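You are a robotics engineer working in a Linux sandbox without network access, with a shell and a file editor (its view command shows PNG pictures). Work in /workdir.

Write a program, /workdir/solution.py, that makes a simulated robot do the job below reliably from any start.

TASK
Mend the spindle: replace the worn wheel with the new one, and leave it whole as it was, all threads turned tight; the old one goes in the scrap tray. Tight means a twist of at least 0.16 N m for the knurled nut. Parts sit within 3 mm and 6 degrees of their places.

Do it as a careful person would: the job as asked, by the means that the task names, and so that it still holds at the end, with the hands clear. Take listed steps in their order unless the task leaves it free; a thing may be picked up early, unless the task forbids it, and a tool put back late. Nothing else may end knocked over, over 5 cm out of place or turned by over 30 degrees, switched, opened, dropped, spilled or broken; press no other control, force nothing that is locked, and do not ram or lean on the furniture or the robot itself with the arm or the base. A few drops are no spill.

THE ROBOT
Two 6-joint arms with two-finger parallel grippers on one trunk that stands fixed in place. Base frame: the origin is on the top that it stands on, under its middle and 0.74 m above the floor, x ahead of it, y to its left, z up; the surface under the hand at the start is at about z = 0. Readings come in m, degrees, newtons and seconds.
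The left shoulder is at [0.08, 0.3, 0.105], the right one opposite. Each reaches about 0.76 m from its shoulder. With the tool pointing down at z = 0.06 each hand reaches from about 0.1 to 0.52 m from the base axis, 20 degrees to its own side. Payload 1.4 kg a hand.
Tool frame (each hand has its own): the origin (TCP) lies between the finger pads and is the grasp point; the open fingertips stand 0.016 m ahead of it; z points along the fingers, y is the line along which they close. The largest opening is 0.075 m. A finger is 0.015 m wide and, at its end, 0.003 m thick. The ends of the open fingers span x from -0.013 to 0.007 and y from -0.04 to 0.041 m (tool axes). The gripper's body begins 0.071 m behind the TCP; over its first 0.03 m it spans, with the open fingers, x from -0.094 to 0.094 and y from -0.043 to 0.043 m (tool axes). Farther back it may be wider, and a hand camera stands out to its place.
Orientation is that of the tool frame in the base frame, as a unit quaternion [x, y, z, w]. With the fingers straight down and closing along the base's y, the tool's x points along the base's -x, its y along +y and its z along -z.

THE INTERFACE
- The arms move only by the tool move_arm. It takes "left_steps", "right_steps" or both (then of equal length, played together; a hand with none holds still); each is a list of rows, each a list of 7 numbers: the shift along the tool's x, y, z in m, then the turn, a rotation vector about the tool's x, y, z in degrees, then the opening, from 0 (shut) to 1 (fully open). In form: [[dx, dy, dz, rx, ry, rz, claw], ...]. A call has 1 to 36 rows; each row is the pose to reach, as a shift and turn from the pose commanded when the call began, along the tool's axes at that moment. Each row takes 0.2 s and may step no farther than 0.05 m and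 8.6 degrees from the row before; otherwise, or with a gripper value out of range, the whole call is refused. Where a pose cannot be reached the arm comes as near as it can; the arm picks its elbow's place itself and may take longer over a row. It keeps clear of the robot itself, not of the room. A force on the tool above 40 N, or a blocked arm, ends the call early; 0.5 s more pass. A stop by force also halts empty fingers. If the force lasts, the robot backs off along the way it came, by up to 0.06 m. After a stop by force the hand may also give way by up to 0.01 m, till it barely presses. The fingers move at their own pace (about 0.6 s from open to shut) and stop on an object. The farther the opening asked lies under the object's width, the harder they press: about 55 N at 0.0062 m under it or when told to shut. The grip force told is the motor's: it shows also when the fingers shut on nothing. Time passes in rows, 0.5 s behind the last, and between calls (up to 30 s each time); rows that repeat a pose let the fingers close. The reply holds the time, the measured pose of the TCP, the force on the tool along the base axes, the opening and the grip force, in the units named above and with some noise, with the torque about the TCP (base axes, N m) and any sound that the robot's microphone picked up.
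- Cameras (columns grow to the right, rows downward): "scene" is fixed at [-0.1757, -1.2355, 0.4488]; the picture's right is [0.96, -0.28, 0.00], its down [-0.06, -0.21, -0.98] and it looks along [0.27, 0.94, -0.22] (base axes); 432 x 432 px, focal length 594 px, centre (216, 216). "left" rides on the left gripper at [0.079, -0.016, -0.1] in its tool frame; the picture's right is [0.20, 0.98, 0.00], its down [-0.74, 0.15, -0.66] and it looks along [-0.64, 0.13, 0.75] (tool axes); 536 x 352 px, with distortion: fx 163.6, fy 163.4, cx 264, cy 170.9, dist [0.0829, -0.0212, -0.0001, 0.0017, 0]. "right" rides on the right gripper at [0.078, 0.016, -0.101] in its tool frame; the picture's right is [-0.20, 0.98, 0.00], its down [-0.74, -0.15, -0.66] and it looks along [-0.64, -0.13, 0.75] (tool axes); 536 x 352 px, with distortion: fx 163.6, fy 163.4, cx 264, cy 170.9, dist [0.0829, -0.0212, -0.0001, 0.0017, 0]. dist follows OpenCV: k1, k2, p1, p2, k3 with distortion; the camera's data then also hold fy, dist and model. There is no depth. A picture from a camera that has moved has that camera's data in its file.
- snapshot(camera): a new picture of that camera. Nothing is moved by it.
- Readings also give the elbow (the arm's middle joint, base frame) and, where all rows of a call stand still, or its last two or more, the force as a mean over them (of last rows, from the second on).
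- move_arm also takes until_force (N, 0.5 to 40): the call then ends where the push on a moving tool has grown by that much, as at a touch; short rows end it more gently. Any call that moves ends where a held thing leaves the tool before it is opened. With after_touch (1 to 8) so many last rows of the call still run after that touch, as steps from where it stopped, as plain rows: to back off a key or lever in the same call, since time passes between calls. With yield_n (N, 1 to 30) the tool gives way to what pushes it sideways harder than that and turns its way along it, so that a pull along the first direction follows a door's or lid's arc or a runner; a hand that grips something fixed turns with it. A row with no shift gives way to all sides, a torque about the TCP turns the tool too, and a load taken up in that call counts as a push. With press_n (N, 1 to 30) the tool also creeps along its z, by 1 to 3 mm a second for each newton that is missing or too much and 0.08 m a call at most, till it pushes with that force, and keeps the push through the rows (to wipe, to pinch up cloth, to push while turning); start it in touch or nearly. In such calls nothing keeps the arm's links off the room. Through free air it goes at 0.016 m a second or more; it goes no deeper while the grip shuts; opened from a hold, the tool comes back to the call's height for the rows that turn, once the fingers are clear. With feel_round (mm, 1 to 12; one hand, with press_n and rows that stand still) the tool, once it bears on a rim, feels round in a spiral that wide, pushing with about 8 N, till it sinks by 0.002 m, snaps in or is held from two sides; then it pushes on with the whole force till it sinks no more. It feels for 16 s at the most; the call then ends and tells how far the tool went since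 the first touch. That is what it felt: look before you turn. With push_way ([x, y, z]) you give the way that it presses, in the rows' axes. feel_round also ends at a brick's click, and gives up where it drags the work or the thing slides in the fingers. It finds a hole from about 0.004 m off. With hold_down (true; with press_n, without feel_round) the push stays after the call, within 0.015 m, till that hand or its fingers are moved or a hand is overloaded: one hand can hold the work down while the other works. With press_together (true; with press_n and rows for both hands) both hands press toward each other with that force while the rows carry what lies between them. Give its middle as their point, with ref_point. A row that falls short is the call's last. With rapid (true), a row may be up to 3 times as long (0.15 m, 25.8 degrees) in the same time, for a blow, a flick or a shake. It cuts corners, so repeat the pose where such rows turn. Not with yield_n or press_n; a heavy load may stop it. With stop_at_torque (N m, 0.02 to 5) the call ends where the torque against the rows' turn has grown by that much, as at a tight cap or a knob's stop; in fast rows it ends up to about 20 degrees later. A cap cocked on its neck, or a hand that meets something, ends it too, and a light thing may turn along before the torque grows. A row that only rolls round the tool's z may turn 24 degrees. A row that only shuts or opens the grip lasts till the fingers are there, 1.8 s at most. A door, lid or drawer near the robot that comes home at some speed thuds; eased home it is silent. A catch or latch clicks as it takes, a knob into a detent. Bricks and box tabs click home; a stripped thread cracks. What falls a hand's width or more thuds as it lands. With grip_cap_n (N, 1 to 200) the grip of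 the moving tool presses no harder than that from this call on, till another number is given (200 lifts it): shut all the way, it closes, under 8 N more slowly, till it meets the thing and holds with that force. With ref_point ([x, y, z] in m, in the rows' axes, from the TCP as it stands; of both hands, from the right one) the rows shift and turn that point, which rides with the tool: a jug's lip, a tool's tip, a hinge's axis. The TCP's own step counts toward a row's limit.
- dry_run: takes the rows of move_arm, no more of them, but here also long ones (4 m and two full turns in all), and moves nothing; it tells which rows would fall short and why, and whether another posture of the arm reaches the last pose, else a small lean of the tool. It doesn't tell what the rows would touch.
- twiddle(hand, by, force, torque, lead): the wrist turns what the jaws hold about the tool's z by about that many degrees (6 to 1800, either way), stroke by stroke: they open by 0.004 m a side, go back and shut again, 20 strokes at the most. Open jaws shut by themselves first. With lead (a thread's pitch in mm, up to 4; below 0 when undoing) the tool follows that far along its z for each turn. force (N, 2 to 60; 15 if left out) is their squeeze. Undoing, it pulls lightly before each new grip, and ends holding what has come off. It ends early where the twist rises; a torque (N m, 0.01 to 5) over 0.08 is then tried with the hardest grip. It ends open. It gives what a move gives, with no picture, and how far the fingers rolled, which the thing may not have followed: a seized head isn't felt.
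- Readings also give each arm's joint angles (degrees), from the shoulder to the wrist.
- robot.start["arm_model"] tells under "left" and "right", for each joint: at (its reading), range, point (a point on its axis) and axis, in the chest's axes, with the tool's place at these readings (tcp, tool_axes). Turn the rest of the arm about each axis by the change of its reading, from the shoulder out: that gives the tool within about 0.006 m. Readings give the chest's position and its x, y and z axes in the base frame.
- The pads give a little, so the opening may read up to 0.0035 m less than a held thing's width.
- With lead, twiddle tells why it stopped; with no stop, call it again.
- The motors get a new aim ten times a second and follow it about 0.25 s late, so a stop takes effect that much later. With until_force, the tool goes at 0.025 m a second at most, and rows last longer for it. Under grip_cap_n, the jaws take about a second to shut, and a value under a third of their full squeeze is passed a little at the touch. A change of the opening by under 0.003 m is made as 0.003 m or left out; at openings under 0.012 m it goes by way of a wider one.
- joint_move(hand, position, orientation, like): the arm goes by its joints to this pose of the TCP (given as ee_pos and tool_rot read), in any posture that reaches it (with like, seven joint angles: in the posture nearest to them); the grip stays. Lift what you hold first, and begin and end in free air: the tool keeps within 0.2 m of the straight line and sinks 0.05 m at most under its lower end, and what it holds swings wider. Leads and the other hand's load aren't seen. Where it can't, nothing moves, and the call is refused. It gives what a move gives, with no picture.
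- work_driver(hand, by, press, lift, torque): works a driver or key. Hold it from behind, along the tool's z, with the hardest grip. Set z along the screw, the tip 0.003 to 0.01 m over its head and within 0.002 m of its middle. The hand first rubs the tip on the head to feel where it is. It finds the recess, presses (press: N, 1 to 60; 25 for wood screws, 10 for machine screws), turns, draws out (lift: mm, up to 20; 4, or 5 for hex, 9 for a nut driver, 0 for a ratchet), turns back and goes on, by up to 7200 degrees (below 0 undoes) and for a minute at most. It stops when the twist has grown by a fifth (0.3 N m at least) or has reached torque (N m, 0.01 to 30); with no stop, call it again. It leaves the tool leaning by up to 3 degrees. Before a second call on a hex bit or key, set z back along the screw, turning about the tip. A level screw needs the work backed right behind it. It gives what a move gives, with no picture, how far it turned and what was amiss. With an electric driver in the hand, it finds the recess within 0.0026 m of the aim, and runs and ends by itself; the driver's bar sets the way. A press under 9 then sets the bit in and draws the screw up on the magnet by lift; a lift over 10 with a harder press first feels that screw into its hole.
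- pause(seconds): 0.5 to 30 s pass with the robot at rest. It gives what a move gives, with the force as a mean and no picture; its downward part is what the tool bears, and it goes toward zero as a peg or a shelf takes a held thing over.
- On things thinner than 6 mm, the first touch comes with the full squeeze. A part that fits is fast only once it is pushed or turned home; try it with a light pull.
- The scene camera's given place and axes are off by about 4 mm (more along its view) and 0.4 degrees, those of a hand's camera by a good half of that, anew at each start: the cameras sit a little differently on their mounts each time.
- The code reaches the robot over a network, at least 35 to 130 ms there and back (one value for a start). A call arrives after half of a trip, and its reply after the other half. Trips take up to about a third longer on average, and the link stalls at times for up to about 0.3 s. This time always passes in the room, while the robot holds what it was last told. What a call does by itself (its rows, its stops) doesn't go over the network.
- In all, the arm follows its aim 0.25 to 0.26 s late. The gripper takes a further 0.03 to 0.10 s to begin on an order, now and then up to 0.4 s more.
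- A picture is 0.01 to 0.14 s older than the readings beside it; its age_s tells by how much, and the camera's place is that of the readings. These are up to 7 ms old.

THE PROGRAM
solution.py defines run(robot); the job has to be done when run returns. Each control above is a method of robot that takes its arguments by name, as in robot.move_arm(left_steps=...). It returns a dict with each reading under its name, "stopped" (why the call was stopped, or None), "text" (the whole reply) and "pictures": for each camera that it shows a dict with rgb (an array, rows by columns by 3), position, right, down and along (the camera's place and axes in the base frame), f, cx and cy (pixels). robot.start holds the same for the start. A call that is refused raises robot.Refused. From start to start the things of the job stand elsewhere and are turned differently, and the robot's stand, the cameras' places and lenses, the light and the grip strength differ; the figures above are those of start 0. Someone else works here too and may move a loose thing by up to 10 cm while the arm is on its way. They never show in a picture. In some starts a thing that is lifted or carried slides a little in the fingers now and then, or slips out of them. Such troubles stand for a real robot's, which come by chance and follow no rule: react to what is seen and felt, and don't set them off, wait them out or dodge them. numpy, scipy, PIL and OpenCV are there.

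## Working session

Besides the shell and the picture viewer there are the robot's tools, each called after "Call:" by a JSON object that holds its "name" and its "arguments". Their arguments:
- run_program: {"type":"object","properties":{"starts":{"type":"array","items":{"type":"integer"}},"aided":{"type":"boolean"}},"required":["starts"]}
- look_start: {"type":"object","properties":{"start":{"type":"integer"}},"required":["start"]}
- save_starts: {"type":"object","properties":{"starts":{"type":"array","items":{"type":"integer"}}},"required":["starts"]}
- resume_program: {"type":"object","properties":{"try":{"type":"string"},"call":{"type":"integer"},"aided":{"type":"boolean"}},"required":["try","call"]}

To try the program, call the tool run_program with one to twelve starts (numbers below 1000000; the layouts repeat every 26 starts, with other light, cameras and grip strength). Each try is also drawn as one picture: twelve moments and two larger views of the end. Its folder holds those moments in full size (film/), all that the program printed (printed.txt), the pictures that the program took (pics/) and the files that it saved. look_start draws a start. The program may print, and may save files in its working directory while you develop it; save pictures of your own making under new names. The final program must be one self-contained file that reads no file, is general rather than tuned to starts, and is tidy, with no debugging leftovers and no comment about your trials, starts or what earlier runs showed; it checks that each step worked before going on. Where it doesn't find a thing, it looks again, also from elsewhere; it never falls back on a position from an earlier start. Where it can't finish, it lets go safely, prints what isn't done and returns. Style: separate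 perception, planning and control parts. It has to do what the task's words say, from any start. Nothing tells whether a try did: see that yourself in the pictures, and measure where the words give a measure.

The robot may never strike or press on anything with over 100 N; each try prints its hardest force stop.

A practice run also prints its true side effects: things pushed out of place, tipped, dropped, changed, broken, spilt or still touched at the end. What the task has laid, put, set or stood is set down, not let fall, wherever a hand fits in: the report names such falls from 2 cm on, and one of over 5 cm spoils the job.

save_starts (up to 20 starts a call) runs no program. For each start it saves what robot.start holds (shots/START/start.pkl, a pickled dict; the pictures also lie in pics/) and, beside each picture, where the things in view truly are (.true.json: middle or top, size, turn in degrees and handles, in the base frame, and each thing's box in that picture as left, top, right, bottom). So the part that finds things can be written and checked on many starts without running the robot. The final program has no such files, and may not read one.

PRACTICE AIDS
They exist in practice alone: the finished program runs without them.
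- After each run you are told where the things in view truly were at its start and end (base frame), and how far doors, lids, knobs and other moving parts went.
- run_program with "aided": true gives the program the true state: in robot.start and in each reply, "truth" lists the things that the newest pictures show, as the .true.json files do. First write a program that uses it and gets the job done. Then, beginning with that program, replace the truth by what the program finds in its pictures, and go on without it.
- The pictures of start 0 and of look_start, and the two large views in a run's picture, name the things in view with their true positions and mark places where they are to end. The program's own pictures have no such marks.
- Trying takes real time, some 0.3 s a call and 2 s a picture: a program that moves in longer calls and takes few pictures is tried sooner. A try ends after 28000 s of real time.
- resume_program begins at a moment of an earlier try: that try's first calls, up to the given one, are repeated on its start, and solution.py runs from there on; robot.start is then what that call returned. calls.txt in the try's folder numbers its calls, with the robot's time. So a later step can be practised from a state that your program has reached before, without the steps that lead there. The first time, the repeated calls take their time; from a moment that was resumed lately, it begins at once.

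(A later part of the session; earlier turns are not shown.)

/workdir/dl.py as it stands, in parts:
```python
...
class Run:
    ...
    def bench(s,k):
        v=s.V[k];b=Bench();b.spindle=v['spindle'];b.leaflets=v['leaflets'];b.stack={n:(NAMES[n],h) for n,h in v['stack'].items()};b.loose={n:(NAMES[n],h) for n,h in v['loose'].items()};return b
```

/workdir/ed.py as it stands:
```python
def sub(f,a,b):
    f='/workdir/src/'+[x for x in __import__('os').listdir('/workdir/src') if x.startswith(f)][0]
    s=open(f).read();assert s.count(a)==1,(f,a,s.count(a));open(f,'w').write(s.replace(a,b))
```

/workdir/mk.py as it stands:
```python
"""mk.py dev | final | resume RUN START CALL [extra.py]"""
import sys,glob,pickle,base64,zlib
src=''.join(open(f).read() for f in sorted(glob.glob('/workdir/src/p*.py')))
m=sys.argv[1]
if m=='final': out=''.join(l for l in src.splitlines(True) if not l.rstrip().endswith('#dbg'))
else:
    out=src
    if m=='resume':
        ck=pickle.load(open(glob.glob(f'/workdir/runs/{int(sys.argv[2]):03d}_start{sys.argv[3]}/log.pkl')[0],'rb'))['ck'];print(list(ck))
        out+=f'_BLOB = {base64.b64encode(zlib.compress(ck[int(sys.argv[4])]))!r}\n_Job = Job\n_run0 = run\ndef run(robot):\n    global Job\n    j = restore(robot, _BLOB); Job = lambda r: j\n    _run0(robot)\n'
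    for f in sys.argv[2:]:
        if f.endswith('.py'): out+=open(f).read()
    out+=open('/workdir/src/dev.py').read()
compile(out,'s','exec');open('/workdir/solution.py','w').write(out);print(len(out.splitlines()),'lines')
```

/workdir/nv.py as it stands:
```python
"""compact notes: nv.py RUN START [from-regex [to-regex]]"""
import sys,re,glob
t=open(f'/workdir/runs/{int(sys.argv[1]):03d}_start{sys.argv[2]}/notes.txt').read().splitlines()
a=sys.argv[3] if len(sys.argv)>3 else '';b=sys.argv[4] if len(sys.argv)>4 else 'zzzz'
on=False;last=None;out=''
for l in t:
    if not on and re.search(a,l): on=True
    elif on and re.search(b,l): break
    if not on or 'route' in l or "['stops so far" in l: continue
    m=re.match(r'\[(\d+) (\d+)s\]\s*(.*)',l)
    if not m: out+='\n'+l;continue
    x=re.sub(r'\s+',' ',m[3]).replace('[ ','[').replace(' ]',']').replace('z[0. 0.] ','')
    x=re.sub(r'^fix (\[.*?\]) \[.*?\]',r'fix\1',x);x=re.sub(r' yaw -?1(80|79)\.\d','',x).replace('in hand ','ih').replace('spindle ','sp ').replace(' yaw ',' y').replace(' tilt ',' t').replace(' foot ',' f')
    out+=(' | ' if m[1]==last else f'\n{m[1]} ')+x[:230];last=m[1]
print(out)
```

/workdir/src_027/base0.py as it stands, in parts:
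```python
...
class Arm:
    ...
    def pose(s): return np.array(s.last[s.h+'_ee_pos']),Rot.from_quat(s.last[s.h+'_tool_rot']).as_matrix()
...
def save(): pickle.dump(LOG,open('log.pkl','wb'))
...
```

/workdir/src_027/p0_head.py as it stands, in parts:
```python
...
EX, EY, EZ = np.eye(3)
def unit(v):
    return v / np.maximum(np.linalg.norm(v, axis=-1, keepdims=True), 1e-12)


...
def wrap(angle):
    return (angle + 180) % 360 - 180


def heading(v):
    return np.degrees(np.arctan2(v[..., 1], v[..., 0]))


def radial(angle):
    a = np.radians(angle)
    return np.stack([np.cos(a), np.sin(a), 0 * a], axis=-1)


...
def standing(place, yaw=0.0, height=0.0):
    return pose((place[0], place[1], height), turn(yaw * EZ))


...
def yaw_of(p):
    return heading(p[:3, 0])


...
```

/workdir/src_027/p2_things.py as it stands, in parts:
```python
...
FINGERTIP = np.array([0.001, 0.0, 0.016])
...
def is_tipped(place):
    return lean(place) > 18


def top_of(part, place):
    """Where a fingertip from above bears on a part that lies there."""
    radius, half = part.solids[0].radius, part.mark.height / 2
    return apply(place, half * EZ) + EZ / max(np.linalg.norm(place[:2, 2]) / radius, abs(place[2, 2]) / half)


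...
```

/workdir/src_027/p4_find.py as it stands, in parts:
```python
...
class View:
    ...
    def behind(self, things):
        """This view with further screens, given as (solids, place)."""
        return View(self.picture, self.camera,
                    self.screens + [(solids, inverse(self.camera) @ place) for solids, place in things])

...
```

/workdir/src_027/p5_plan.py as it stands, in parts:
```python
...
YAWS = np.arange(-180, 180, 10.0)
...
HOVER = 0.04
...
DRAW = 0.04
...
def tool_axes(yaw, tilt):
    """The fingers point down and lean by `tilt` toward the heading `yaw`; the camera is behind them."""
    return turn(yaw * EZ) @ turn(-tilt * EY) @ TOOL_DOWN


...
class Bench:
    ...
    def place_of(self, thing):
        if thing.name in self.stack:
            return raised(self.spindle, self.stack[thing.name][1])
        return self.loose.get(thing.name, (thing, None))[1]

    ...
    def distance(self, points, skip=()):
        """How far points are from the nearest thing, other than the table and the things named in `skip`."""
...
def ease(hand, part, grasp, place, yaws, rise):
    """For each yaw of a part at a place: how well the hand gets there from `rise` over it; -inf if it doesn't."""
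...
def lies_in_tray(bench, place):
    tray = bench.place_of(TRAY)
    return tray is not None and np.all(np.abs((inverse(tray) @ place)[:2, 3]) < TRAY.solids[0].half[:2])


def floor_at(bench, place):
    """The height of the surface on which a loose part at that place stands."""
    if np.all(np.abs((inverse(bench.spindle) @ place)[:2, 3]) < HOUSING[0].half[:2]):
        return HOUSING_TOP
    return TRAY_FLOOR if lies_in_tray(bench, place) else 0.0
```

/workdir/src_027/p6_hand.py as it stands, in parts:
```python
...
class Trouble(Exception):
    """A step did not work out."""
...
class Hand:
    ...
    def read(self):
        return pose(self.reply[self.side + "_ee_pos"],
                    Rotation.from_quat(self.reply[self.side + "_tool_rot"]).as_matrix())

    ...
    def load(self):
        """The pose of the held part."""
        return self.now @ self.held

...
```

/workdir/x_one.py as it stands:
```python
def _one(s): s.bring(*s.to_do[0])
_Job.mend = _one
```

```bash
cd /workdir && cat > q1.py <<'E'
import pickle,sys,glob,re
import numpy as np
for d in sorted(glob.glob('runs/027_start*')):
    L=pickle.load(open(d+'/log.pkl','rb'))['log']
    N=open(d+'/notes.txt').read().splitlines()
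    T=[l for l in N if 'tighten' in l]
    a=int(re.match(r'\[(\d+)',T[0]).group(1)); b=int(re.match(r'\[(\d+)',T[-1]).group(1))
    print(d, 'hand turned', T[-1].split()[4], 'peak', T[-1].split()[-1], 'seq',[float(t.split()[-1][:-1]) for t in T])
    for e in L[a-4:b+5]:
        t={x['name']:x for x in e['r'].get('truth',[])}
        if e['name']=='snapshot' or e['n'] in (a-1,b):
            print('   ',e['n'],e['name'],[(k[-5:],round(t[k]['yaw'],1),t[k]['foot_top_z'][0]) for k in ('knurled nut','wheel flange','new wheel') if k in t])
E
python3 q1.py
```

```text
runs/027_start56 hand turned 8.6 peak 0.62] seq [0.28, 0.32, 0.31, 0.26, 0.3, 0.27, 0.27, 0.62]
    375 snapshot [('d nut', 72.0, 0.12), ('lange', -93.0, 0.106), ('wheel', 72.0, 0.074)]
    376 move_arm [('d nut', 72.0, 0.12), ('lange', -93.0, 0.106), ('wheel', 72.0, 0.074)]
    384 move_arm [('d nut', 64.0, 0.12), ('lange', -93.0, 0.106), ('wheel', 72.0, 0.074)]
    387 snapshot [('d nut', 64.0, 0.12), ('lange', -93.0, 0.106), ('wheel', 72.0, 0.074)]
runs/027_start63 hand turned 8.7 peak 0.56] seq [0.2, 0.26, 0.34, 0.26, 0.25, 0.36, 0.34, 0.56]
    388 snapshot [('d nut', -39.0, 0.12), ('lange', -90.0, 0.106), ('wheel', -17.0, 0.074)]
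    389 move_arm [('d nut', -39.0, 0.12), ('lange', -90.0, 0.106), ('wheel', -17.0, 0.074)]
    397 move_arm [('d nut', -47.0, 0.12), ('lange', -90.0, 0.106), ('wheel', -17.0, 0.074)]
    400 snapshot [('d nut', -47.0, 0.12), ('lange', -90.0, 0.106), ('wheel', -17.0, 0.074)]
runs/027_start64 hand turned 17.3 peak 0.49] seq [0.19, 0.24, 0.2, 0.09, 0.16, 0.23, 0.27, 0.27, 0.31, 0.28, 0.28, 0.25, 0.45, 0.49]
    357 snapshot [('d nut', -40.0, 0.12), ('lange', -90.0, 0.106), ('wheel', -105.0, 0.074)]
    358 move_arm [('d nut', -40.0, 0.12), ('lange', -90.0, 0.106), ('wheel', -105.0, 0.074)]
    372 move_arm [('d nut', -48.0, 0.12), ('lange', -90.0, 0.106), ('wheel', -105.0, 0.074)]
    375 snapshot [('d nut', -48.0, 0.12), ('lange', -90.0, 0.106), ('wheel', -105.0, 0.074)]
runs/027_start65 hand turned 11.1 peak 0.66] seq [0.26, 0.24, 0.27, 0.3, 0.29, 0.28, 0.34, 0.3, 0.44, 0.66]
    390 snapshot [('d nut', -29.0, 0.12), ('lange', -90.0, 0.106), ('wheel', -94.0, 0.074)]
    391 move_arm [('d nut', -29.0, 0.12), ('lange', -90.0, 0.106), ('wheel', -94.0, 0.074)]
    401 move_arm [('d nut', -41.0, 0.12), ('lange', -90.0, 0.106), ('wheel', -94.0, 0.074)]
    404 snapshot [('d nut', -40.0, 0.12), ('lange', -90.0, 0.106), ('wheel', -94.0, 0.074)]
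runs/027_start66 hand turned 14.7 peak 0.47] seq [0.17, 0.19, 0.26, 0.28, 0.27, 0.31, 0.28, 0.25, 0.27, 0.25, 0.29, 0.47]
    368 snapshot [('d nut', -38.0, 0.12), ('lange', -90.0, 0.106), ('wheel', 2.0, 0.074)]
    369 move_arm [('d nut', -38.0, 0.12), ('lange', -90.0, 0.106), ('wheel', 2.0, 0.074)]
    381 move_arm [('d nut', -49.0, 0.12), ('lange', -90.0, 0.106), ('wheel', 2.0, 0.074)]
    384 snapshot [('d nut', -49.0, 0.12), ('lange', -90.0, 0.106), ('wheel', 2.0, 0.074)]
runs/027_start67 hand turned 8.3 peak 0.57] seq [0.29, 0.31, 0.31, 0.3, 0.37, 0.32, 0.42, 0.57]
    398 snapshot [('d nut', -30.0, 0.12), ('lange', -97.0, 0.106), ('wheel', 174.0, 0.074)]
    399 move_arm [('d nut', -30.0, 0.12), ('lange', -97.0, 0.106), ('wheel', 174.0, 0.074)]
    407 move_arm [('d nut', -38.0, 0.12), ('lange', -97.0, 0.106), ('wheel', 174.0, 0.074)]
    410 snapshot [('d nut', -38.0, 0.12), ('lange', -97.0, 0.106), ('wheel', 174.0, 0.074)]
runs/027_start69 hand turned 29.4 peak 0.53] seq [0.2, 0.24, 0.17, 0.27, 0.29, 0.29, 0.32, 0.33, 0.37, 0.41, 0.41, 0.44, 0.36, 0.37, 0.3, 0.3, 0.23, 0.1, 0.14, 0.21, 0.35, 0.53]
    447 snapshot [('d nut', -37.0, 0.12), ('lange', -90.0, 0.106), ('wheel', -95.0, 0.074)]
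    448 move_arm [('d nut', -37.0, 0.12), ('lange', -90.0, 0.106), ('wheel', -95.0, 0.074)]
    470 move_arm [('d nut', -48.0, 0.12), ('lange', -90.0, 0.106), ('wheel', -95.0, 0.074)]
    473 snapshot [('d nut', -48.0, 0.12), ('lange', -90.0, 0.106), ('wheel', -95.0, 0.074)]
runs/027_start70 hand turned 9.3 peak 0.69] seq [0.31, 0.26, 0.25, 0.24, 0.28, 0.34, 0.3, 0.43, 0.69]
    367 snapshot [('d nut', -38.0, 0.12), ('lange', -89.0, 0.106), ('wheel', 61.0, 0.074)]
    368 move_arm [('d nut', -37.0, 0.12), ('lange', -89.0, 0.106), ('wheel', 61.0, 0.074)]
    377 move_arm [('d nut', -47.0, 0.12), ('lange', -89.0, 0.106), ('wheel', 61.0, 0.074)]
    380 snapshot [('d nut', -46.0, 0.12), ('lange', -89.0, 0.106), ('wheel', 61.0, 0.074)]
runs/027_start71 hand turned 6.5 peak 0.52] seq [0.29, 0.33, 0.31, 0.33, 0.31, 0.52]
    378 snapshot [('d nut', -41.0, 0.12), ('lange', -90.0, 0.106), ('wheel', 133.0, 0.074)]
    379 move_arm [('d nut', -41.0, 0.12), ('lange', -90.0, 0.106), ('wheel', 133.0, 0.074)]
    385 move_arm [('d nut', -47.0, 0.12), ('lange', -90.0, 0.106), ('wheel', 133.0, 0.074)]
    388 snapshot [('d nut', -47.0, 0.12), ('lange', -90.0, 0.106), ('wheel', 133.0, 0.074)]
runs/027_start72 hand turned 2.4 peak 0.5] seq [0.31, 0.29, 0.34, 0.5]
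    377 snapshot [('d nut', -41.0, 0.12), ('lange', -90.0, 0.106), ('wheel', 160.0, 0.074)]
    378 move_arm [('d nut', -41.0, 0.12), ('lange', -90.0, 0.106), ('wheel', 160.0, 0.074)]
    382 move_arm [('d nut', -44.0, 0.12), ('lange', -90.0, 0.106), ('wheel', 160.0, 0.074)]
    385 snapshot [('d nut', -44.0, 0.12), ('lange', -90.0, 0.106), ('wheel', 160.0, 0.074)]
runs/027_start73 hand turned 12.8 peak 0.49] seq [0.19, 0.22, 0.32, 0.21, 0.22, 0.24, 0.29, 0.27, 0.3, 0.32, 0.49]
    372 snapshot [('d nut', -36.0, 0.12), ('lange', -80.0, 0.106), ('wheel', 157.0, 0.074)]
    373 move_arm [('d nut', -36.0, 0.12), ('lange', -80.0, 0.106), ('wheel', 157.0, 0.074)]
    384 move_arm [('d nut', -48.0, 0.12), ('lange', -80.0, 0.106), ('wheel', 157.0, 0.074)]
    387 snapshot [('d nut', -48.0, 0.12), ('lange', -80.0, 0.106), ('wheel', 157.0, 0.074)]
runs/027_start74 hand turned 8.0 peak 0.55] seq [0.14, 0.27, 0.34, 0.23, 0.28, 0.31, 0.45, 0.55]
    364 snapshot [('d nut', -33.0, 0.12), ('lange', -133.0, 0.106), ('wheel', 75.0, 0.074)]
    365 move_arm [('d nut', -33.0, 0.12), ('lange', -133.0, 0.106), ('wheel', 75.0, 0.074)]
    373 move_arm [('d nut', -37.0, 0.12), ('lange', -133.0, 0.106), ('wheel', 75.0, 0.074)]
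    376 snapshot [('d nut', -37.0, 0.12), ('lange', -133.0, 0.106), ('wheel', 75.0, 0.074)]
```

```bash
cd /workdir && cat > e.py <<'E'
from ed import sub
sub('p5','''    """The hand, its pose with the fingertips on a fallen part, and the way to draw that into the open; or None.

    A tipped part is drawn along its axis, which lays it on a face.
    """
    place, plans = bench.place_of(part), []
    top = top_of(part, place)
    ways = DRAW * radial(heading(place[:3, 2]) + np.arange(0, 360, 180 if is_tipped(place) else 30))
    for way in ways:
        room = bench.distance(top - 0.005 * EZ + np.outer((0.5, 1, 1.5), way), [part.name]) - part.radius
        if room.min() < -0.004 or floor_at(bench, pose(top + 1.5 * way)) != floor_at(bench, pose(top)):
            continue
        for hand, tilt in product(hands, (0, 15, -15, 30)):
            tip = pose(axes=tool_axes(0, tilt)) @ pose(-FINGERTIP)
            scores = np.minimum(*(ease(hand, part._replace(gap=0.002), tip, pose(end), YAWS, HOVER)
                                  for end in (top, top + way)))
            if np.isfinite(scores.max()):
                plans.append((scores.max() + 50 * room.mean(), hand, standing(top, YAWS[scores.argmax()], top[2]) @ tip, way))
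    return max(plans, key=lambda plan: plan[0])[1:] if plans else None
''','''    """The hand, its pose with the fingertips at a fallen part's top, and the way to move them; or None.

    A part is drawn into the open. A tipped one is laid on a face along its axis, best by a push from behind.
    """
    place, plans = bench.place_of(part), []
    top = top_of(part, place)
    ways = DRAW * radial(heading(place[:3, 2]) + np.arange(0, 360, 180 if is_tipped(place) else 30))
    for way in ways:
        room = bench.distance(top - 0.005 * EZ + np.outer((0.5, 1, 1.5), way), [part.name]) - part.radius
        if room.min() < -0.004 or floor_at(bench, pose(top + 1.5 * way)) != floor_at(bench, pose(top)):
            continue
        run_up = (part.height / 2 + 0.022) * unit(way)
        strokes = [(0, top, way)] + [(1, top + 0.007 * EZ - run_up, run_up + 0.6 * way)] * bool(is_tipped(place))
        for hand, tilt, (bonus, start, stroke) in product(hands, (0, 15, -15, 30), strokes):
            tip = pose(axes=tool_axes(0, tilt)) @ pose(-FINGERTIP)
            scores = np.minimum(*(ease(hand, part._replace(gap=0.002), tip, pose(end), YAWS, HOVER)
                                  for end in (start, start + stroke)))
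            if np.isfinite(scores.max()):
                tool = standing(start, YAWS[scores.argmax()], start[2]) @ tip
                plans.append((scores.max() + 50 * room.mean() + bonus, hand, tool, stroke))
    return max(plans, key=lambda plan: plan[0])[1:] if plans else None
''')
sub('p8','''        """With the fingertips on its top, draw a fallen part out of a corner or from its rim onto a face."""''','''        """With the fingertips, bring a fallen part out of a corner or from its rim onto a face."""''')
sub('p8','''        raise Trouble(f"the {part.name} could not be brought to the {goal}")
''','''        place = None if part.name in self.bench.lost else self.bench.place_of(part)
        if goal != "tray" or place is None or not lies_in_tray(self.bench, place):
            raise Trouble(f"the {part.name} could not be brought to the {goal}")
''')
sub('p8','''        start, idle = yaw_of(hand.now) + 180, hand.twist
''','''        start = yaw_of(hand.now) + 180
''')
sub('p8','''round(wrap(start - 180 - yaw_of(hand.now)), 1), idle, ''','''round(wrap(start - 180 - yaw_of(hand.now)), 1), ''')
E
python3 e.py && python3 mk.py resume 27 69 187 x_one.py
```

```text
[24, 47, 157, 175, 187, 202, 227, 252, 273, 309, 338, 473]
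2122 lines
```

Call:
{"name": "resume_program", "arguments": {"try": "027_start69", "call": 187, "aided": true}}

```text
start 69: the program ran to its end; ended at 424 s after 34 calls; force stops 0; side effects: none; picture: runs/028_start69/film.png
truly, at the start (base frame, m): new wheel middle [0.247, -0.2, 0.016], turned -75.0 degrees; wheel guard middle [0.2, -0.07, 0.117], turned -90.0 degrees; worn wheel middle [0.2, -0.07, 0.09], turned -90.0 degrees; scrap tray middle [0.244, 0.244, 0.015], turned -104.0 degrees; leaflet middle [0.451, -0.052, 0.133], turned -89.0 degrees; guide pillar middle [0.099, -0.595, 0.053], turned -90.0 degrees; die spring middle [0.245, -0.665, 0.015], turned -90.0 degrees; guide pillar middle [0.051, -0.595, 0.053], turned -90.0 degrees
truly, at the end (base frame, m): new wheel middle [0.247, -0.2, 0.016], turned -75.0 degrees; wheel guard middle [0.274, -0.453, 0.053], turned -180.0 degrees; knurled nut middle [0.405, -0.374, 0.007], turned -117.0 degrees; worn wheel middle [0.245, 0.243, 0.02], turned -159.0 degrees; scrap top [0.245, 0.244, 0.004], turned -104.0 degrees; guide pillar middle [0.099, -0.595, 0.053], turned -90.0 degrees; guide pillar middle [0.051, -0.595, 0.053], turned -90.0 degrees; scrap tray middle [0.245, 0.244, 0.015], turned -104.0 degrees; die bush middle [0.18, -0.65, 0.011], turned -90.0 degrees; punch middle [0.051, -0.64, 0.034], turned -90.0 degrees; tumbler lid middle [0.22, 0.665, 0.011], turned -90.0 degrees; die spring middle [0.245, -0.665, 0.015], turned -90.0 degrees; white tool block middle [0.075, -0.67, 0.013], turned -90.0 degrees
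The new wheel is on, the nut is tight, the guard is back and the worn wheel lies in the scrap tray.
```

```bash
cd /workdir && python3 nv.py 28 69 | cut -c1-260 | head -40; cat src/p4_find.py
```

```text
0 STEP worn wheel tray
2 find worn wheel [('[239.2 85.2 1.] y0.0', 0.74, 58, '')] T[0.228, 0.09] f0.0 y-137 t90
4 look at worn wheel [235.3 81.3 13.5] y-0.0 [(0.5, 58)] T[0.228, 0.09] f0.0 y-137 t90 | find worn wheel [('[222.8 99.4 29.5] z[39.6 -41.4] y93.4', 0.96, 139, ''), ('[246.5 74.8 3.6] y0.0', 0.65, 45, '')] T[0.228, 0.09] f0.0 y-137 t90
6 look at worn wheel [232.5 94.4 1.6] y93.4 [(0.24, 36)] T[0.23, 0.091] f-0.002 y43 t90 | find worn wheel [('[224.3 103.7 27.8] z[39.1 -41.8] y-79.8', 0.9, 72, '')] T[0.23, 0.091] f-0.002 y43 t90 | DRAW left [262.1 63.8 77.3] y130.0 [-0.0429 0.0448 0.]
13 find worn wheel [('[207.9 124.3 1.8] y0.0', 0.95, 140, '')] T[0.203, 0.124] f0.0 y122 t180
15 look at worn wheel [209. 123.3 3.5] y0.0 [(0.93, 99)] T[0.203, 0.124] f0.0 y122 t180
18 look at worn wheel [209.5 122.3 2.8] y0.0 [(0.83, 109)] T[0.203, 0.124] f0.0 y122 t180
22 ih[(0.9, 93)] | took left 0.0531 [4.1 -0.7 22.8] z[-19.7 0.2] T[0.202, 0.126] f0.037 y122 t179
24 ih[(0.71, 48)] | look at tray [252.6 246.5 2.4] y76.2 [(0.8, 158)] T[0.244, 0.244] f0.0 y-104 t0
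29 down -0.005 [251.5 245.3 7.9] z[0.2 0.1] y-0.2 [-1.7, -0.4, 9.6]
33 look at worn wheel [251.7 245.9 6.8] y-0.2 [(0.84, 58)] T[0.245, 0.243] f0.004 y-159 t180
34 real 75
def mesh(*ranges):
    return np.stack(np.meshgrid(*ranges, indexing="ij"), axis=-1)


CELL = 0.01
TABLE = mesh(np.arange(-0.1, 0.6, CELL), np.arange(-0.75, 0.75, CELL), [0.0])[:, :, 0]

# A thing with its pose on the table and in the camera's frame, and how well its outline was met.
Sighting = namedtuple("Sighting", "thing place seen support count")
WEAK, FAIR, CERTAIN = 0.45, 0.58, 0.74


class View:
    """A picture with the camera's pose and the screens, (solids, pose to the camera), that hide parts of it."""

    def __init__(self, picture, camera, screens=()):
        self.picture, self.camera, self.screens = picture, camera, list(screens)

    def behind(self, things):
        """This view with further screens, given as (solids, place)."""
        return View(self.picture, self.camera,
                    self.screens + [(solids, inverse(self.camera) @ place) for solids, place in things])

    def pixels(self, points):
        return self.picture.project(apply(inverse(self.camera), points))

    def share(self, colour, points):
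        pixels = np.rint(self.pixels(points)).astype(int)
        column, row = np.moveaxis(np.clip(pixels, 0, self.picture.size - 1), -1, 0)
        return self.picture.share(colour)[row, column] * self.picture.shows(pixels)

    def shift_to_height(self, point, height):
        """How a point that was placed by a thing's size should move along its ray, given its known height.

        The size counts more if the thing is near or the ray is flat.
        """
        ray = point - self.camera[:3, 3]
        by_size = 0.1 * np.linalg.norm(ray) * ray
        return by_size * by_size[2] * (height - point[2]) / (by_size[2] ** 2 + 0.0025 ** 2)

    def sees(self, points):
        """Which points are in the picture and behind no screen."""
        local = apply(inverse(self.camera), points).reshape(-1, 3)
        open_to_view = self.picture.shows(self.picture.project(local), 1)
        for solids, seen in self.screens:
            eye, rays = inverse(seen)[:3, 3], unit(local) @ seen[:3, :3]
            for solid in solids:
                open_to_view &= solid.hit(eye, rays) > np.linalg.norm(local, axis=1)
        return open_to_view.reshape(points.shape[:-1])


def hand_view(picture, tool, mount, opening):
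    return View(picture, tool @ mount, [(gripper_solids(opening), inverse(mount))])


def patches(view, mark, floor, region):
    """The spots in the region where the view shows the mark's colour in about the mark's size, best first."""
    spots = (TABLE[region][:, None] + mesh([0, CELL / 2], [0, CELL / 2], [floor + mark.height]).reshape(-1, 3))
    spots = spots.reshape(-1, 3)
    ring = mark.radius * radial(np.arange(0, 360, 45))
    inner = view.share(mark.colour, spots[:, None] + 0.7 * ring).mean(1)
    spots, inner = spots[inner > 0.3], inner[inner > 0.3]
    score = inner - 0.7 * view.share(mark.colour, spots[:, None] + 1.6 * ring).mean(1)
    if mark.colour == "steel":
        # Steel hardly stands out from the housing or the paper, but the bore in it does.
        bore = view.share("dark", spots[:, None] + 0.004 * unit(ring)).mean(1)
        score += inner * (bore - 2 * view.share("dark", spots[:, None] + 0.7 * ring).mean(1))
    score *= view.sees(spots)
    found = []
    while len(found) < 3 and len(spots) and score.max() > 0.25:
        found.append(spots[score.argmax()])
        score[np.linalg.norm(spots - found[-1], axis=1) < 1.8 * mark.radius] = 0
    return found


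def sight(view, thing, guess, shift, tilt=1.0):
    """Fit an upright thing whose place is known to about `shift`."""
    pivot, seen = thing.mark.height * EZ, inverse(view.camera) @ guess
    for scale in (1.0, 0.4):
        doubt = [scale * shift] * 3 + [tilt, tilt, 0.01 if is_round(thing) else scale * 10]
        seen, support, count = fit_model(view.picture, thing.solids, seen, doubt, pivot, view.screens)
        if not 0.2 < support < 0.8:
            break
    mark = apply(view.camera @ seen, pivot)
    mark += view.shift_to_height(mark, guess[2, 3] + pivot[2])
    return Sighting(thing, standing(mark, yaw_of(view.camera @ seen), mark[2] - pivot[2]), seen, support, count)


def search(view, thing, region, floor=0.0, tilt=1.0):
    """All sightings of an upright thing in a region of the table, best first."""
    found = []
    for spot in patches(view, thing.mark, floor, region):
        shift = 0.003 + 0.12 * thing.mark.radius + 0.006 * tilt * np.linalg.norm(spot - view.camera[:3, 3])
        tries = [sight(view, thing, standing(spot, yaw, floor), shift, tilt) for yaw in thing.mark.yaws]
        found.append(max(tries, key=merit))
        if merit(found[-1]) > 90:
            break
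    return sorted(filter(convincing, found), key=merit, reverse=True)


def sight_fallen(view, part, guess, floor):
    """Fit a part that has fallen on the floor and may be tipped in any way."""
    middle = part.height / 2 * EZ
    fit = Fit(inverse(view.camera) @ guess, 1.0, 0)
    for shift, angle in ((max(0.005, 0.15 * part.radius), 12.0), (0.002, 8.0)):
        if fit.support > 0.3:
            doubt = [shift] * 3 + [angle, angle, 0.01 if is_round(part) else angle]
            fit = fit_model(view.picture, part.solids, fit.seen, doubt, middle, view.screens)
    place = view.camera @ fit.seen
    if is_round(part):
        place = pose(view.shift_to_height(apply(place, middle), floor + half_height(part, place))) @ place
    return Sighting(part, place, *fit)


def search_fallen(view, part, region, floor):
    """The sightings of a part that lies tipped in a region of the table."""
    def best_from(guesses):
        return max((sight_fallen(view, part, guess, floor) for guess in guesses), key=likelihood)

    size, found = part.solids[0].radius, []
    for spot in patches(view, part.mark._replace(radius=0.7 * size, height=size), floor, region):
        rough = best_from(pose(spot, turn(way * EZ) @ turn(-angle * EY)) @ pose(-part.mark.height / 2 * EZ)
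                          for way, angle in product(range(0, 360, 40), (40, 85)))
        if rough.support > 0.35:
            found.append(best_from(rough.place @ standing((0, 0), yaw) for yaw in part.mark.yaws))
    return [sighting for sighting in found if convincing(sighting, CERTAIN)]


def convincing(sighting, least=FAIR):
    return sighting.support > least and sighting.count >= (20 if is_round(sighting.thing) else 60)


def merit(sighting):
    return sighting.support ** 2 * sighting.count


def likelihood(sighting):
    """The merit, given that a part mostly lies flat, else stands on its rim, and only seldom leans on something."""
    return merit(sighting) * np.interp(lean(sighting.place), (0, 20, 75, 90, 105), (1, 0.6, 0.6, 0.85, 0.6))


def likeliest(sightings, thing):
    """The best of the sightings. From above both faces look alike, so the other face has to fit far better."""
    return max(sightings, key=lambda sighting: likelihood(sighting) * (3 if sighting.thing is thing else 1))


def around(point, radius):
    return np.linalg.norm(TABLE[..., :2] - point[:2], axis=-1) < radius


def bare_table(view):
    """The cells where the view shows the table top itself."""
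    near = np.linalg.norm(TABLE - view.camera[:3, 3], axis=-1) < 2.6 * view.camera[2, 3]
    return near & (view.share("table", TABLE) > 0.5)


def covered_table(view, region):
    """The cells of a region where the view shows something other than the table top."""
    return region & binary_erosion(view.sees(TABLE), np.ones((3, 3))) & (view.share("table", TABLE) < 0.2)


def is_gone(view, thing, place):
    """Whether the view shows the table where most of the thing's mark should be."""
    ring = apply(place, 0.7 * thing.mark.radius * radial(np.arange(0, 360, 30)) + thing.mark.height * EZ)
    near = np.linalg.norm(ring[0] - view.camera[:3, 3]) < 0.4
    return near and np.mean(view.sees(ring) * view.share("table", ring)) > (0.25 if thing is TRAY else 0.7)


def find_leaflet(views, x, y):
    """The place of a leaflet that stands about there, by the borders of its sheet; or None."""
    foot = np.outer(np.linspace(-0.95, 0.95, 16), LEAFLET_HALF * EY)
    side = np.outer(np.linspace(0.05, 0.95, 8), LEAFLET_TOP) + LEAFLET_HALF * EY
    border = np.vstack([foot, side, side * [1, -1, 1]])
    inward = np.repeat([unit(LEAFLET_TOP), -EY, EY], [16, 8, 8], axis=0)
    best, reach = np.array([x, y, 0.0]), np.array([0.18, 0.24, 28.0])
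    for gap, counts in ((0.014, (29, 21, 17)), (0.008, (11, 11, 11)), (0.004, (11, 11, 11))):
        tries = best + reach * mesh(*(np.linspace(-1, 1, count) for count in counts)).reshape(-1, 3)
        inner, outer = (np.einsum("nij,kj->nki", turn(np.outer(tries[:, 2], EZ)), border + sign * gap * inward)
                        + tries[:, None] * [1, 1, 0] for sign in (1, -1))
        met = np.max([view.share("paper", inner) * view.share("table", outer) for view in views], axis=0)
        best, reach = tries[met.sum(1).argmax()], np.array([1.5, 3, 400]) * gap
    return standing(best, best[2]) if met.sum(1).max() > 11 else None


def find_leaflets(views, spindle):
    """The leaflet behind the spindle and those of the work places beside it."""
    x, y = spindle[0, 3] + 0.2, spindle[1, 3]
    middle = find_leaflet(views, x, y)
    y = y if middle is None else middle[1, 3]
    beside = [find_leaflet(views, x, y + side * 3.1 * LEAFLET_HALF) for side in (-1, 1)]
    return [place for place in [middle] + beside if place is not None]


def find_mount(pictures, given):
    """A hand camera's pose on the tool, by the outline of the open fingers."""
    starts, ends, sides = (np.repeat(np.array(column, float), 16, axis=0) for column in zip(*FINGER_EDGES))
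    points = (starts + np.tile(np.linspace(0, 1, 16), len(FINGER_EDGES))[:, None] * (ends - starts)) / 1000
    edges = Outline(points, unit(ends - starts), np.outer(sides, EY), np.full(len(sides), "dark"), np.ones(len(sides)))
    fits = [fit_outline(picture, lambda seen: edges, inverse(given), [0.003] * 3 + [0.25] * 3, given[:3, 3])
            for picture in pictures]
    changes = [inverse(fit.seen @ given) for fit in fits if fit.support > 0.4] or [pose()]
    return given @ pose(np.median(changes, axis=0)[:3, 3], turn(np.median(list(map(turn_of, changes)), axis=0)))


def find_bearings(shots, arm, mount):
    """For the shots (picture, joint readings) that show the whole spindle: the readings and the tool's pose to it."""
    views = [hand_view(picture, arm.tool(readings), mount, FULL_OPENING) for picture, readings in shots]
    views_by_promise = sorted(views, key=lambda view: -view.picture.share(SPINDLE.mark.colour).sum())
    first = next((found[0] for view in views_by_promise
                  if (found := search(view, SPINDLE, around(np.zeros(2), 0.6), tilt=3)) and found[0].support > 0.66), None)
    sightings = [sight(view, SPINDLE, first.place, 0.01, tilt=3) for view in views if first]
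    return [(readings, inverse(mount @ sighting.seen))
            for (_, readings), sighting in zip(shots, sightings) if sighting.support > 0.66 and sighting.count > 80]


def find_spindle_again(view, spindle, stack, tool):
    """The spindle's pose in the camera's frame, or None."""
    for shift, angle in ((0.003, 1.2), (0.009, 3.0)):
        fit = fit_model(view.picture, spindle_solids(stack), inverse(view.camera) @ spindle, [shift] * 3 + [angle] * 3,
                        apply(inverse(spindle), tool[:3, 3]), view.screens)
        note("    spindle", round(fit.support, 2), fit.count)  #dbg
        if fit.support > 0.5 and fit.count > 45:
            return fit.seen
    return None


def find_in_hand(view, part, mount, held):
    """The pose in the tool's frame of a part that may have slid or swung in the fingers, or None."""
    def fit_from(start, shift, angle):
        doubt = [shift] * 3 + [angle] * 3 if part is GUARD else [shift, shift / 3, shift, angle / 3, angle, 0.01]
        return fit_model(view.picture, part.solids, start, doubt, pivot, view.screens)

    guess, pivot, axis = inverse(mount) @ held, apply(inverse(held), PAD), held[1, :3]
    # The tilt of a small part hardly shows, so it is kept unless the part has clearly swung.
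    give, lead = (1.0, 1.1) if part.radius > 0.02 else (0.1, 1.8)
    best = fit_from(guess, 0.001, give)
    kept = best  #dbg
    distance, angle = apart(guess, best.seen)
    if best.support < 0.75 or distance > 0.002:
        slid = fit_from(fit_from(guess, 0.005, give).seen, 0.002, give)
        best = slid if merit(slid) > 1.1 * merit(best) else best
    if best.support < 0.66 or angle > 2:
        starts = [guess @ motion(0, swing * axis, pivot) for swing in (0, -12, 12, -24, 24)]
        swung = max((fit_from(fit_from(start, 0.005, 5.0).seen, 0.002, 3.0) for start in starts), key=merit)
        best = swung if merit(swung) > lead * merit(best) else best
    note("    in hand", [(round(f.support, 2), f.count) for f in (kept, best)[:1 + (best is not kept)]])  #dbg
    return mount @ best.seen if best.support > 0.5 else None


def find_on_spindle(view, part, spindle, heights):
    """The pose in the spindle's frame of a part that sits on it at about one of the heights, or None."""
    view = view.behind([(HOUSING[3:5], spindle)])
    fits = [fit_model(view.picture, part.solids, inverse(view.camera) @ raised(spindle, height),
                      [0.0003, 0.0003, 0.003, 1.0, 1.0, 2.0], screens=view.screens) for height in heights]
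    best = max(fits, key=merit)
    place = inverse(spindle) @ view.camera @ best.seen
    note("    on spindle", part.name, round(best.support, 2), best.count, fmt(place), tru(part.name))  #dbg
    return place if best.support > 0.4 and np.linalg.norm(place[:2, 3]) < 0.003 else None
```

```bash
cd /workdir && cat f1.py; grep -l "new wheel.*tilt 1[0-9][0-9]" runs/*/notes.txt; grep -l "new wheel.*tilt [5-9][0-9]" runs/*/notes.txt; python3 f1.py 28 69 "worn wheel" 13 15 18 22 && cp v/a.png v/b.png && python3 f1.py 27 69 "worn wheel" 252 254 257 262 && python3 -c "
from PIL import Image
a,b=Image.open('v/b.png'),Image.open('v/a.png')
c=Image.new('RGB',(max(a.width,b.width),a.height+b.height));c.paste(a,(0,0));c.paste(b,(0,a.height));c.save('v/c.png');print(c.size)"
```

```text
from dl import *
n,s=int(sys.argv[1]),int(sys.argv[2]);name=sys.argv[3];ks=list(map(int,sys.argv[4:]))
R=Run(n,s);ims=[]
for k in ks:
    v=R.view(k);t=R.truth(k).get(name)
    if t is None: print(k,'not in view');continue
    uv=v.pixels(np.array(t['centre']));im=crop(big(R.p(k),5),uv,5,200).copy();cv2.putText(im,str(k),(5,20),0,.7,(0,255,255),2);ims.append(im)
while len(ims)%4: ims.append(ims[0]*0)
cv2.imwrite('v/a.png',np.vstack([np.hstack(ims[i:i+4]) for i in range(0,len(ims),4)]))
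(1600, 800)
```

View /workdir/v/c.png

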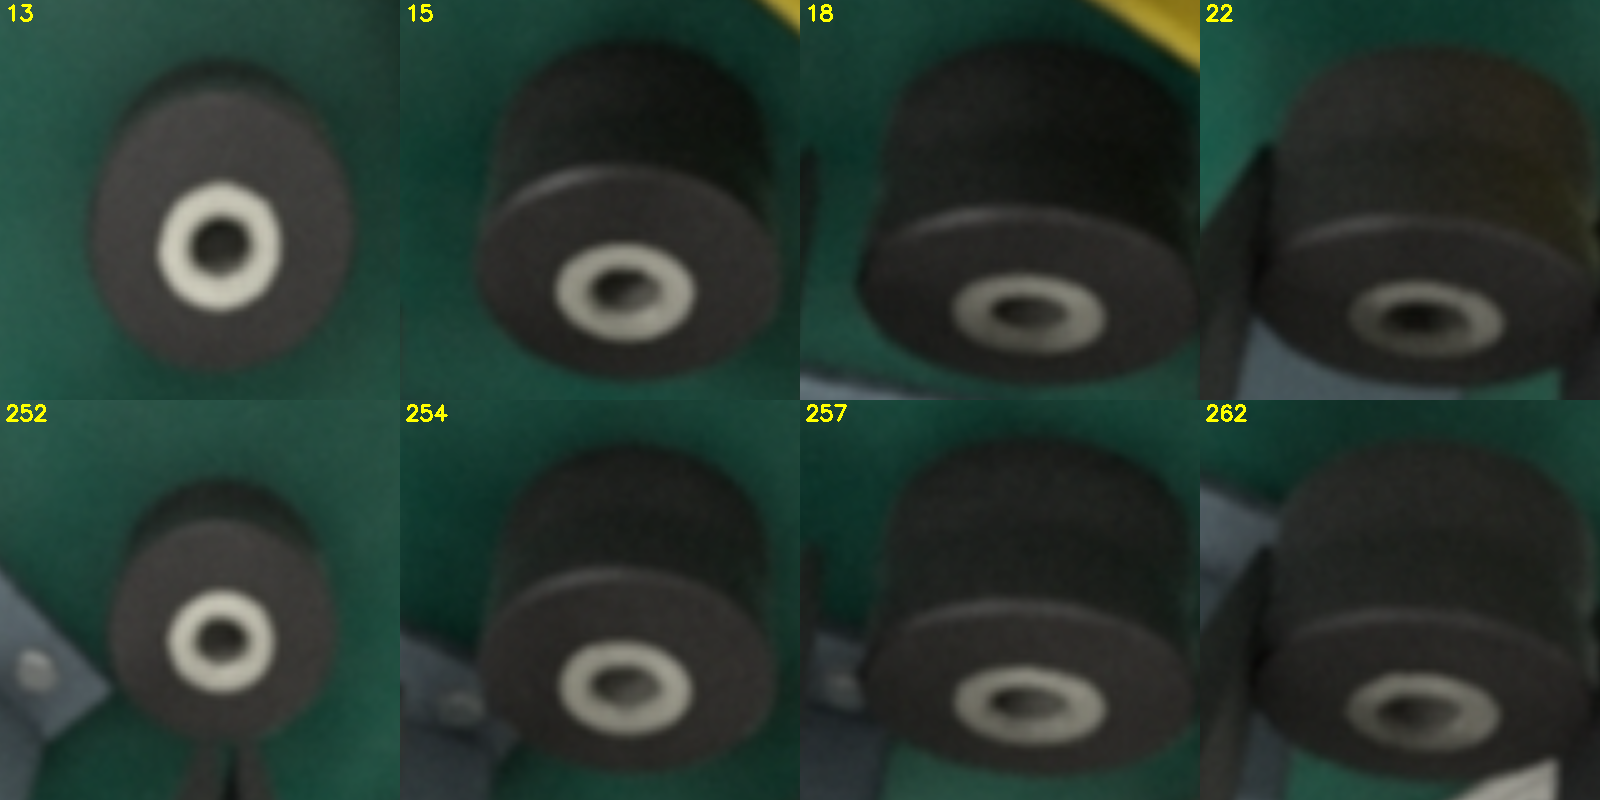

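```bash
cd /workdir && python3 mk.py dev
```

```text
2113 lines
```

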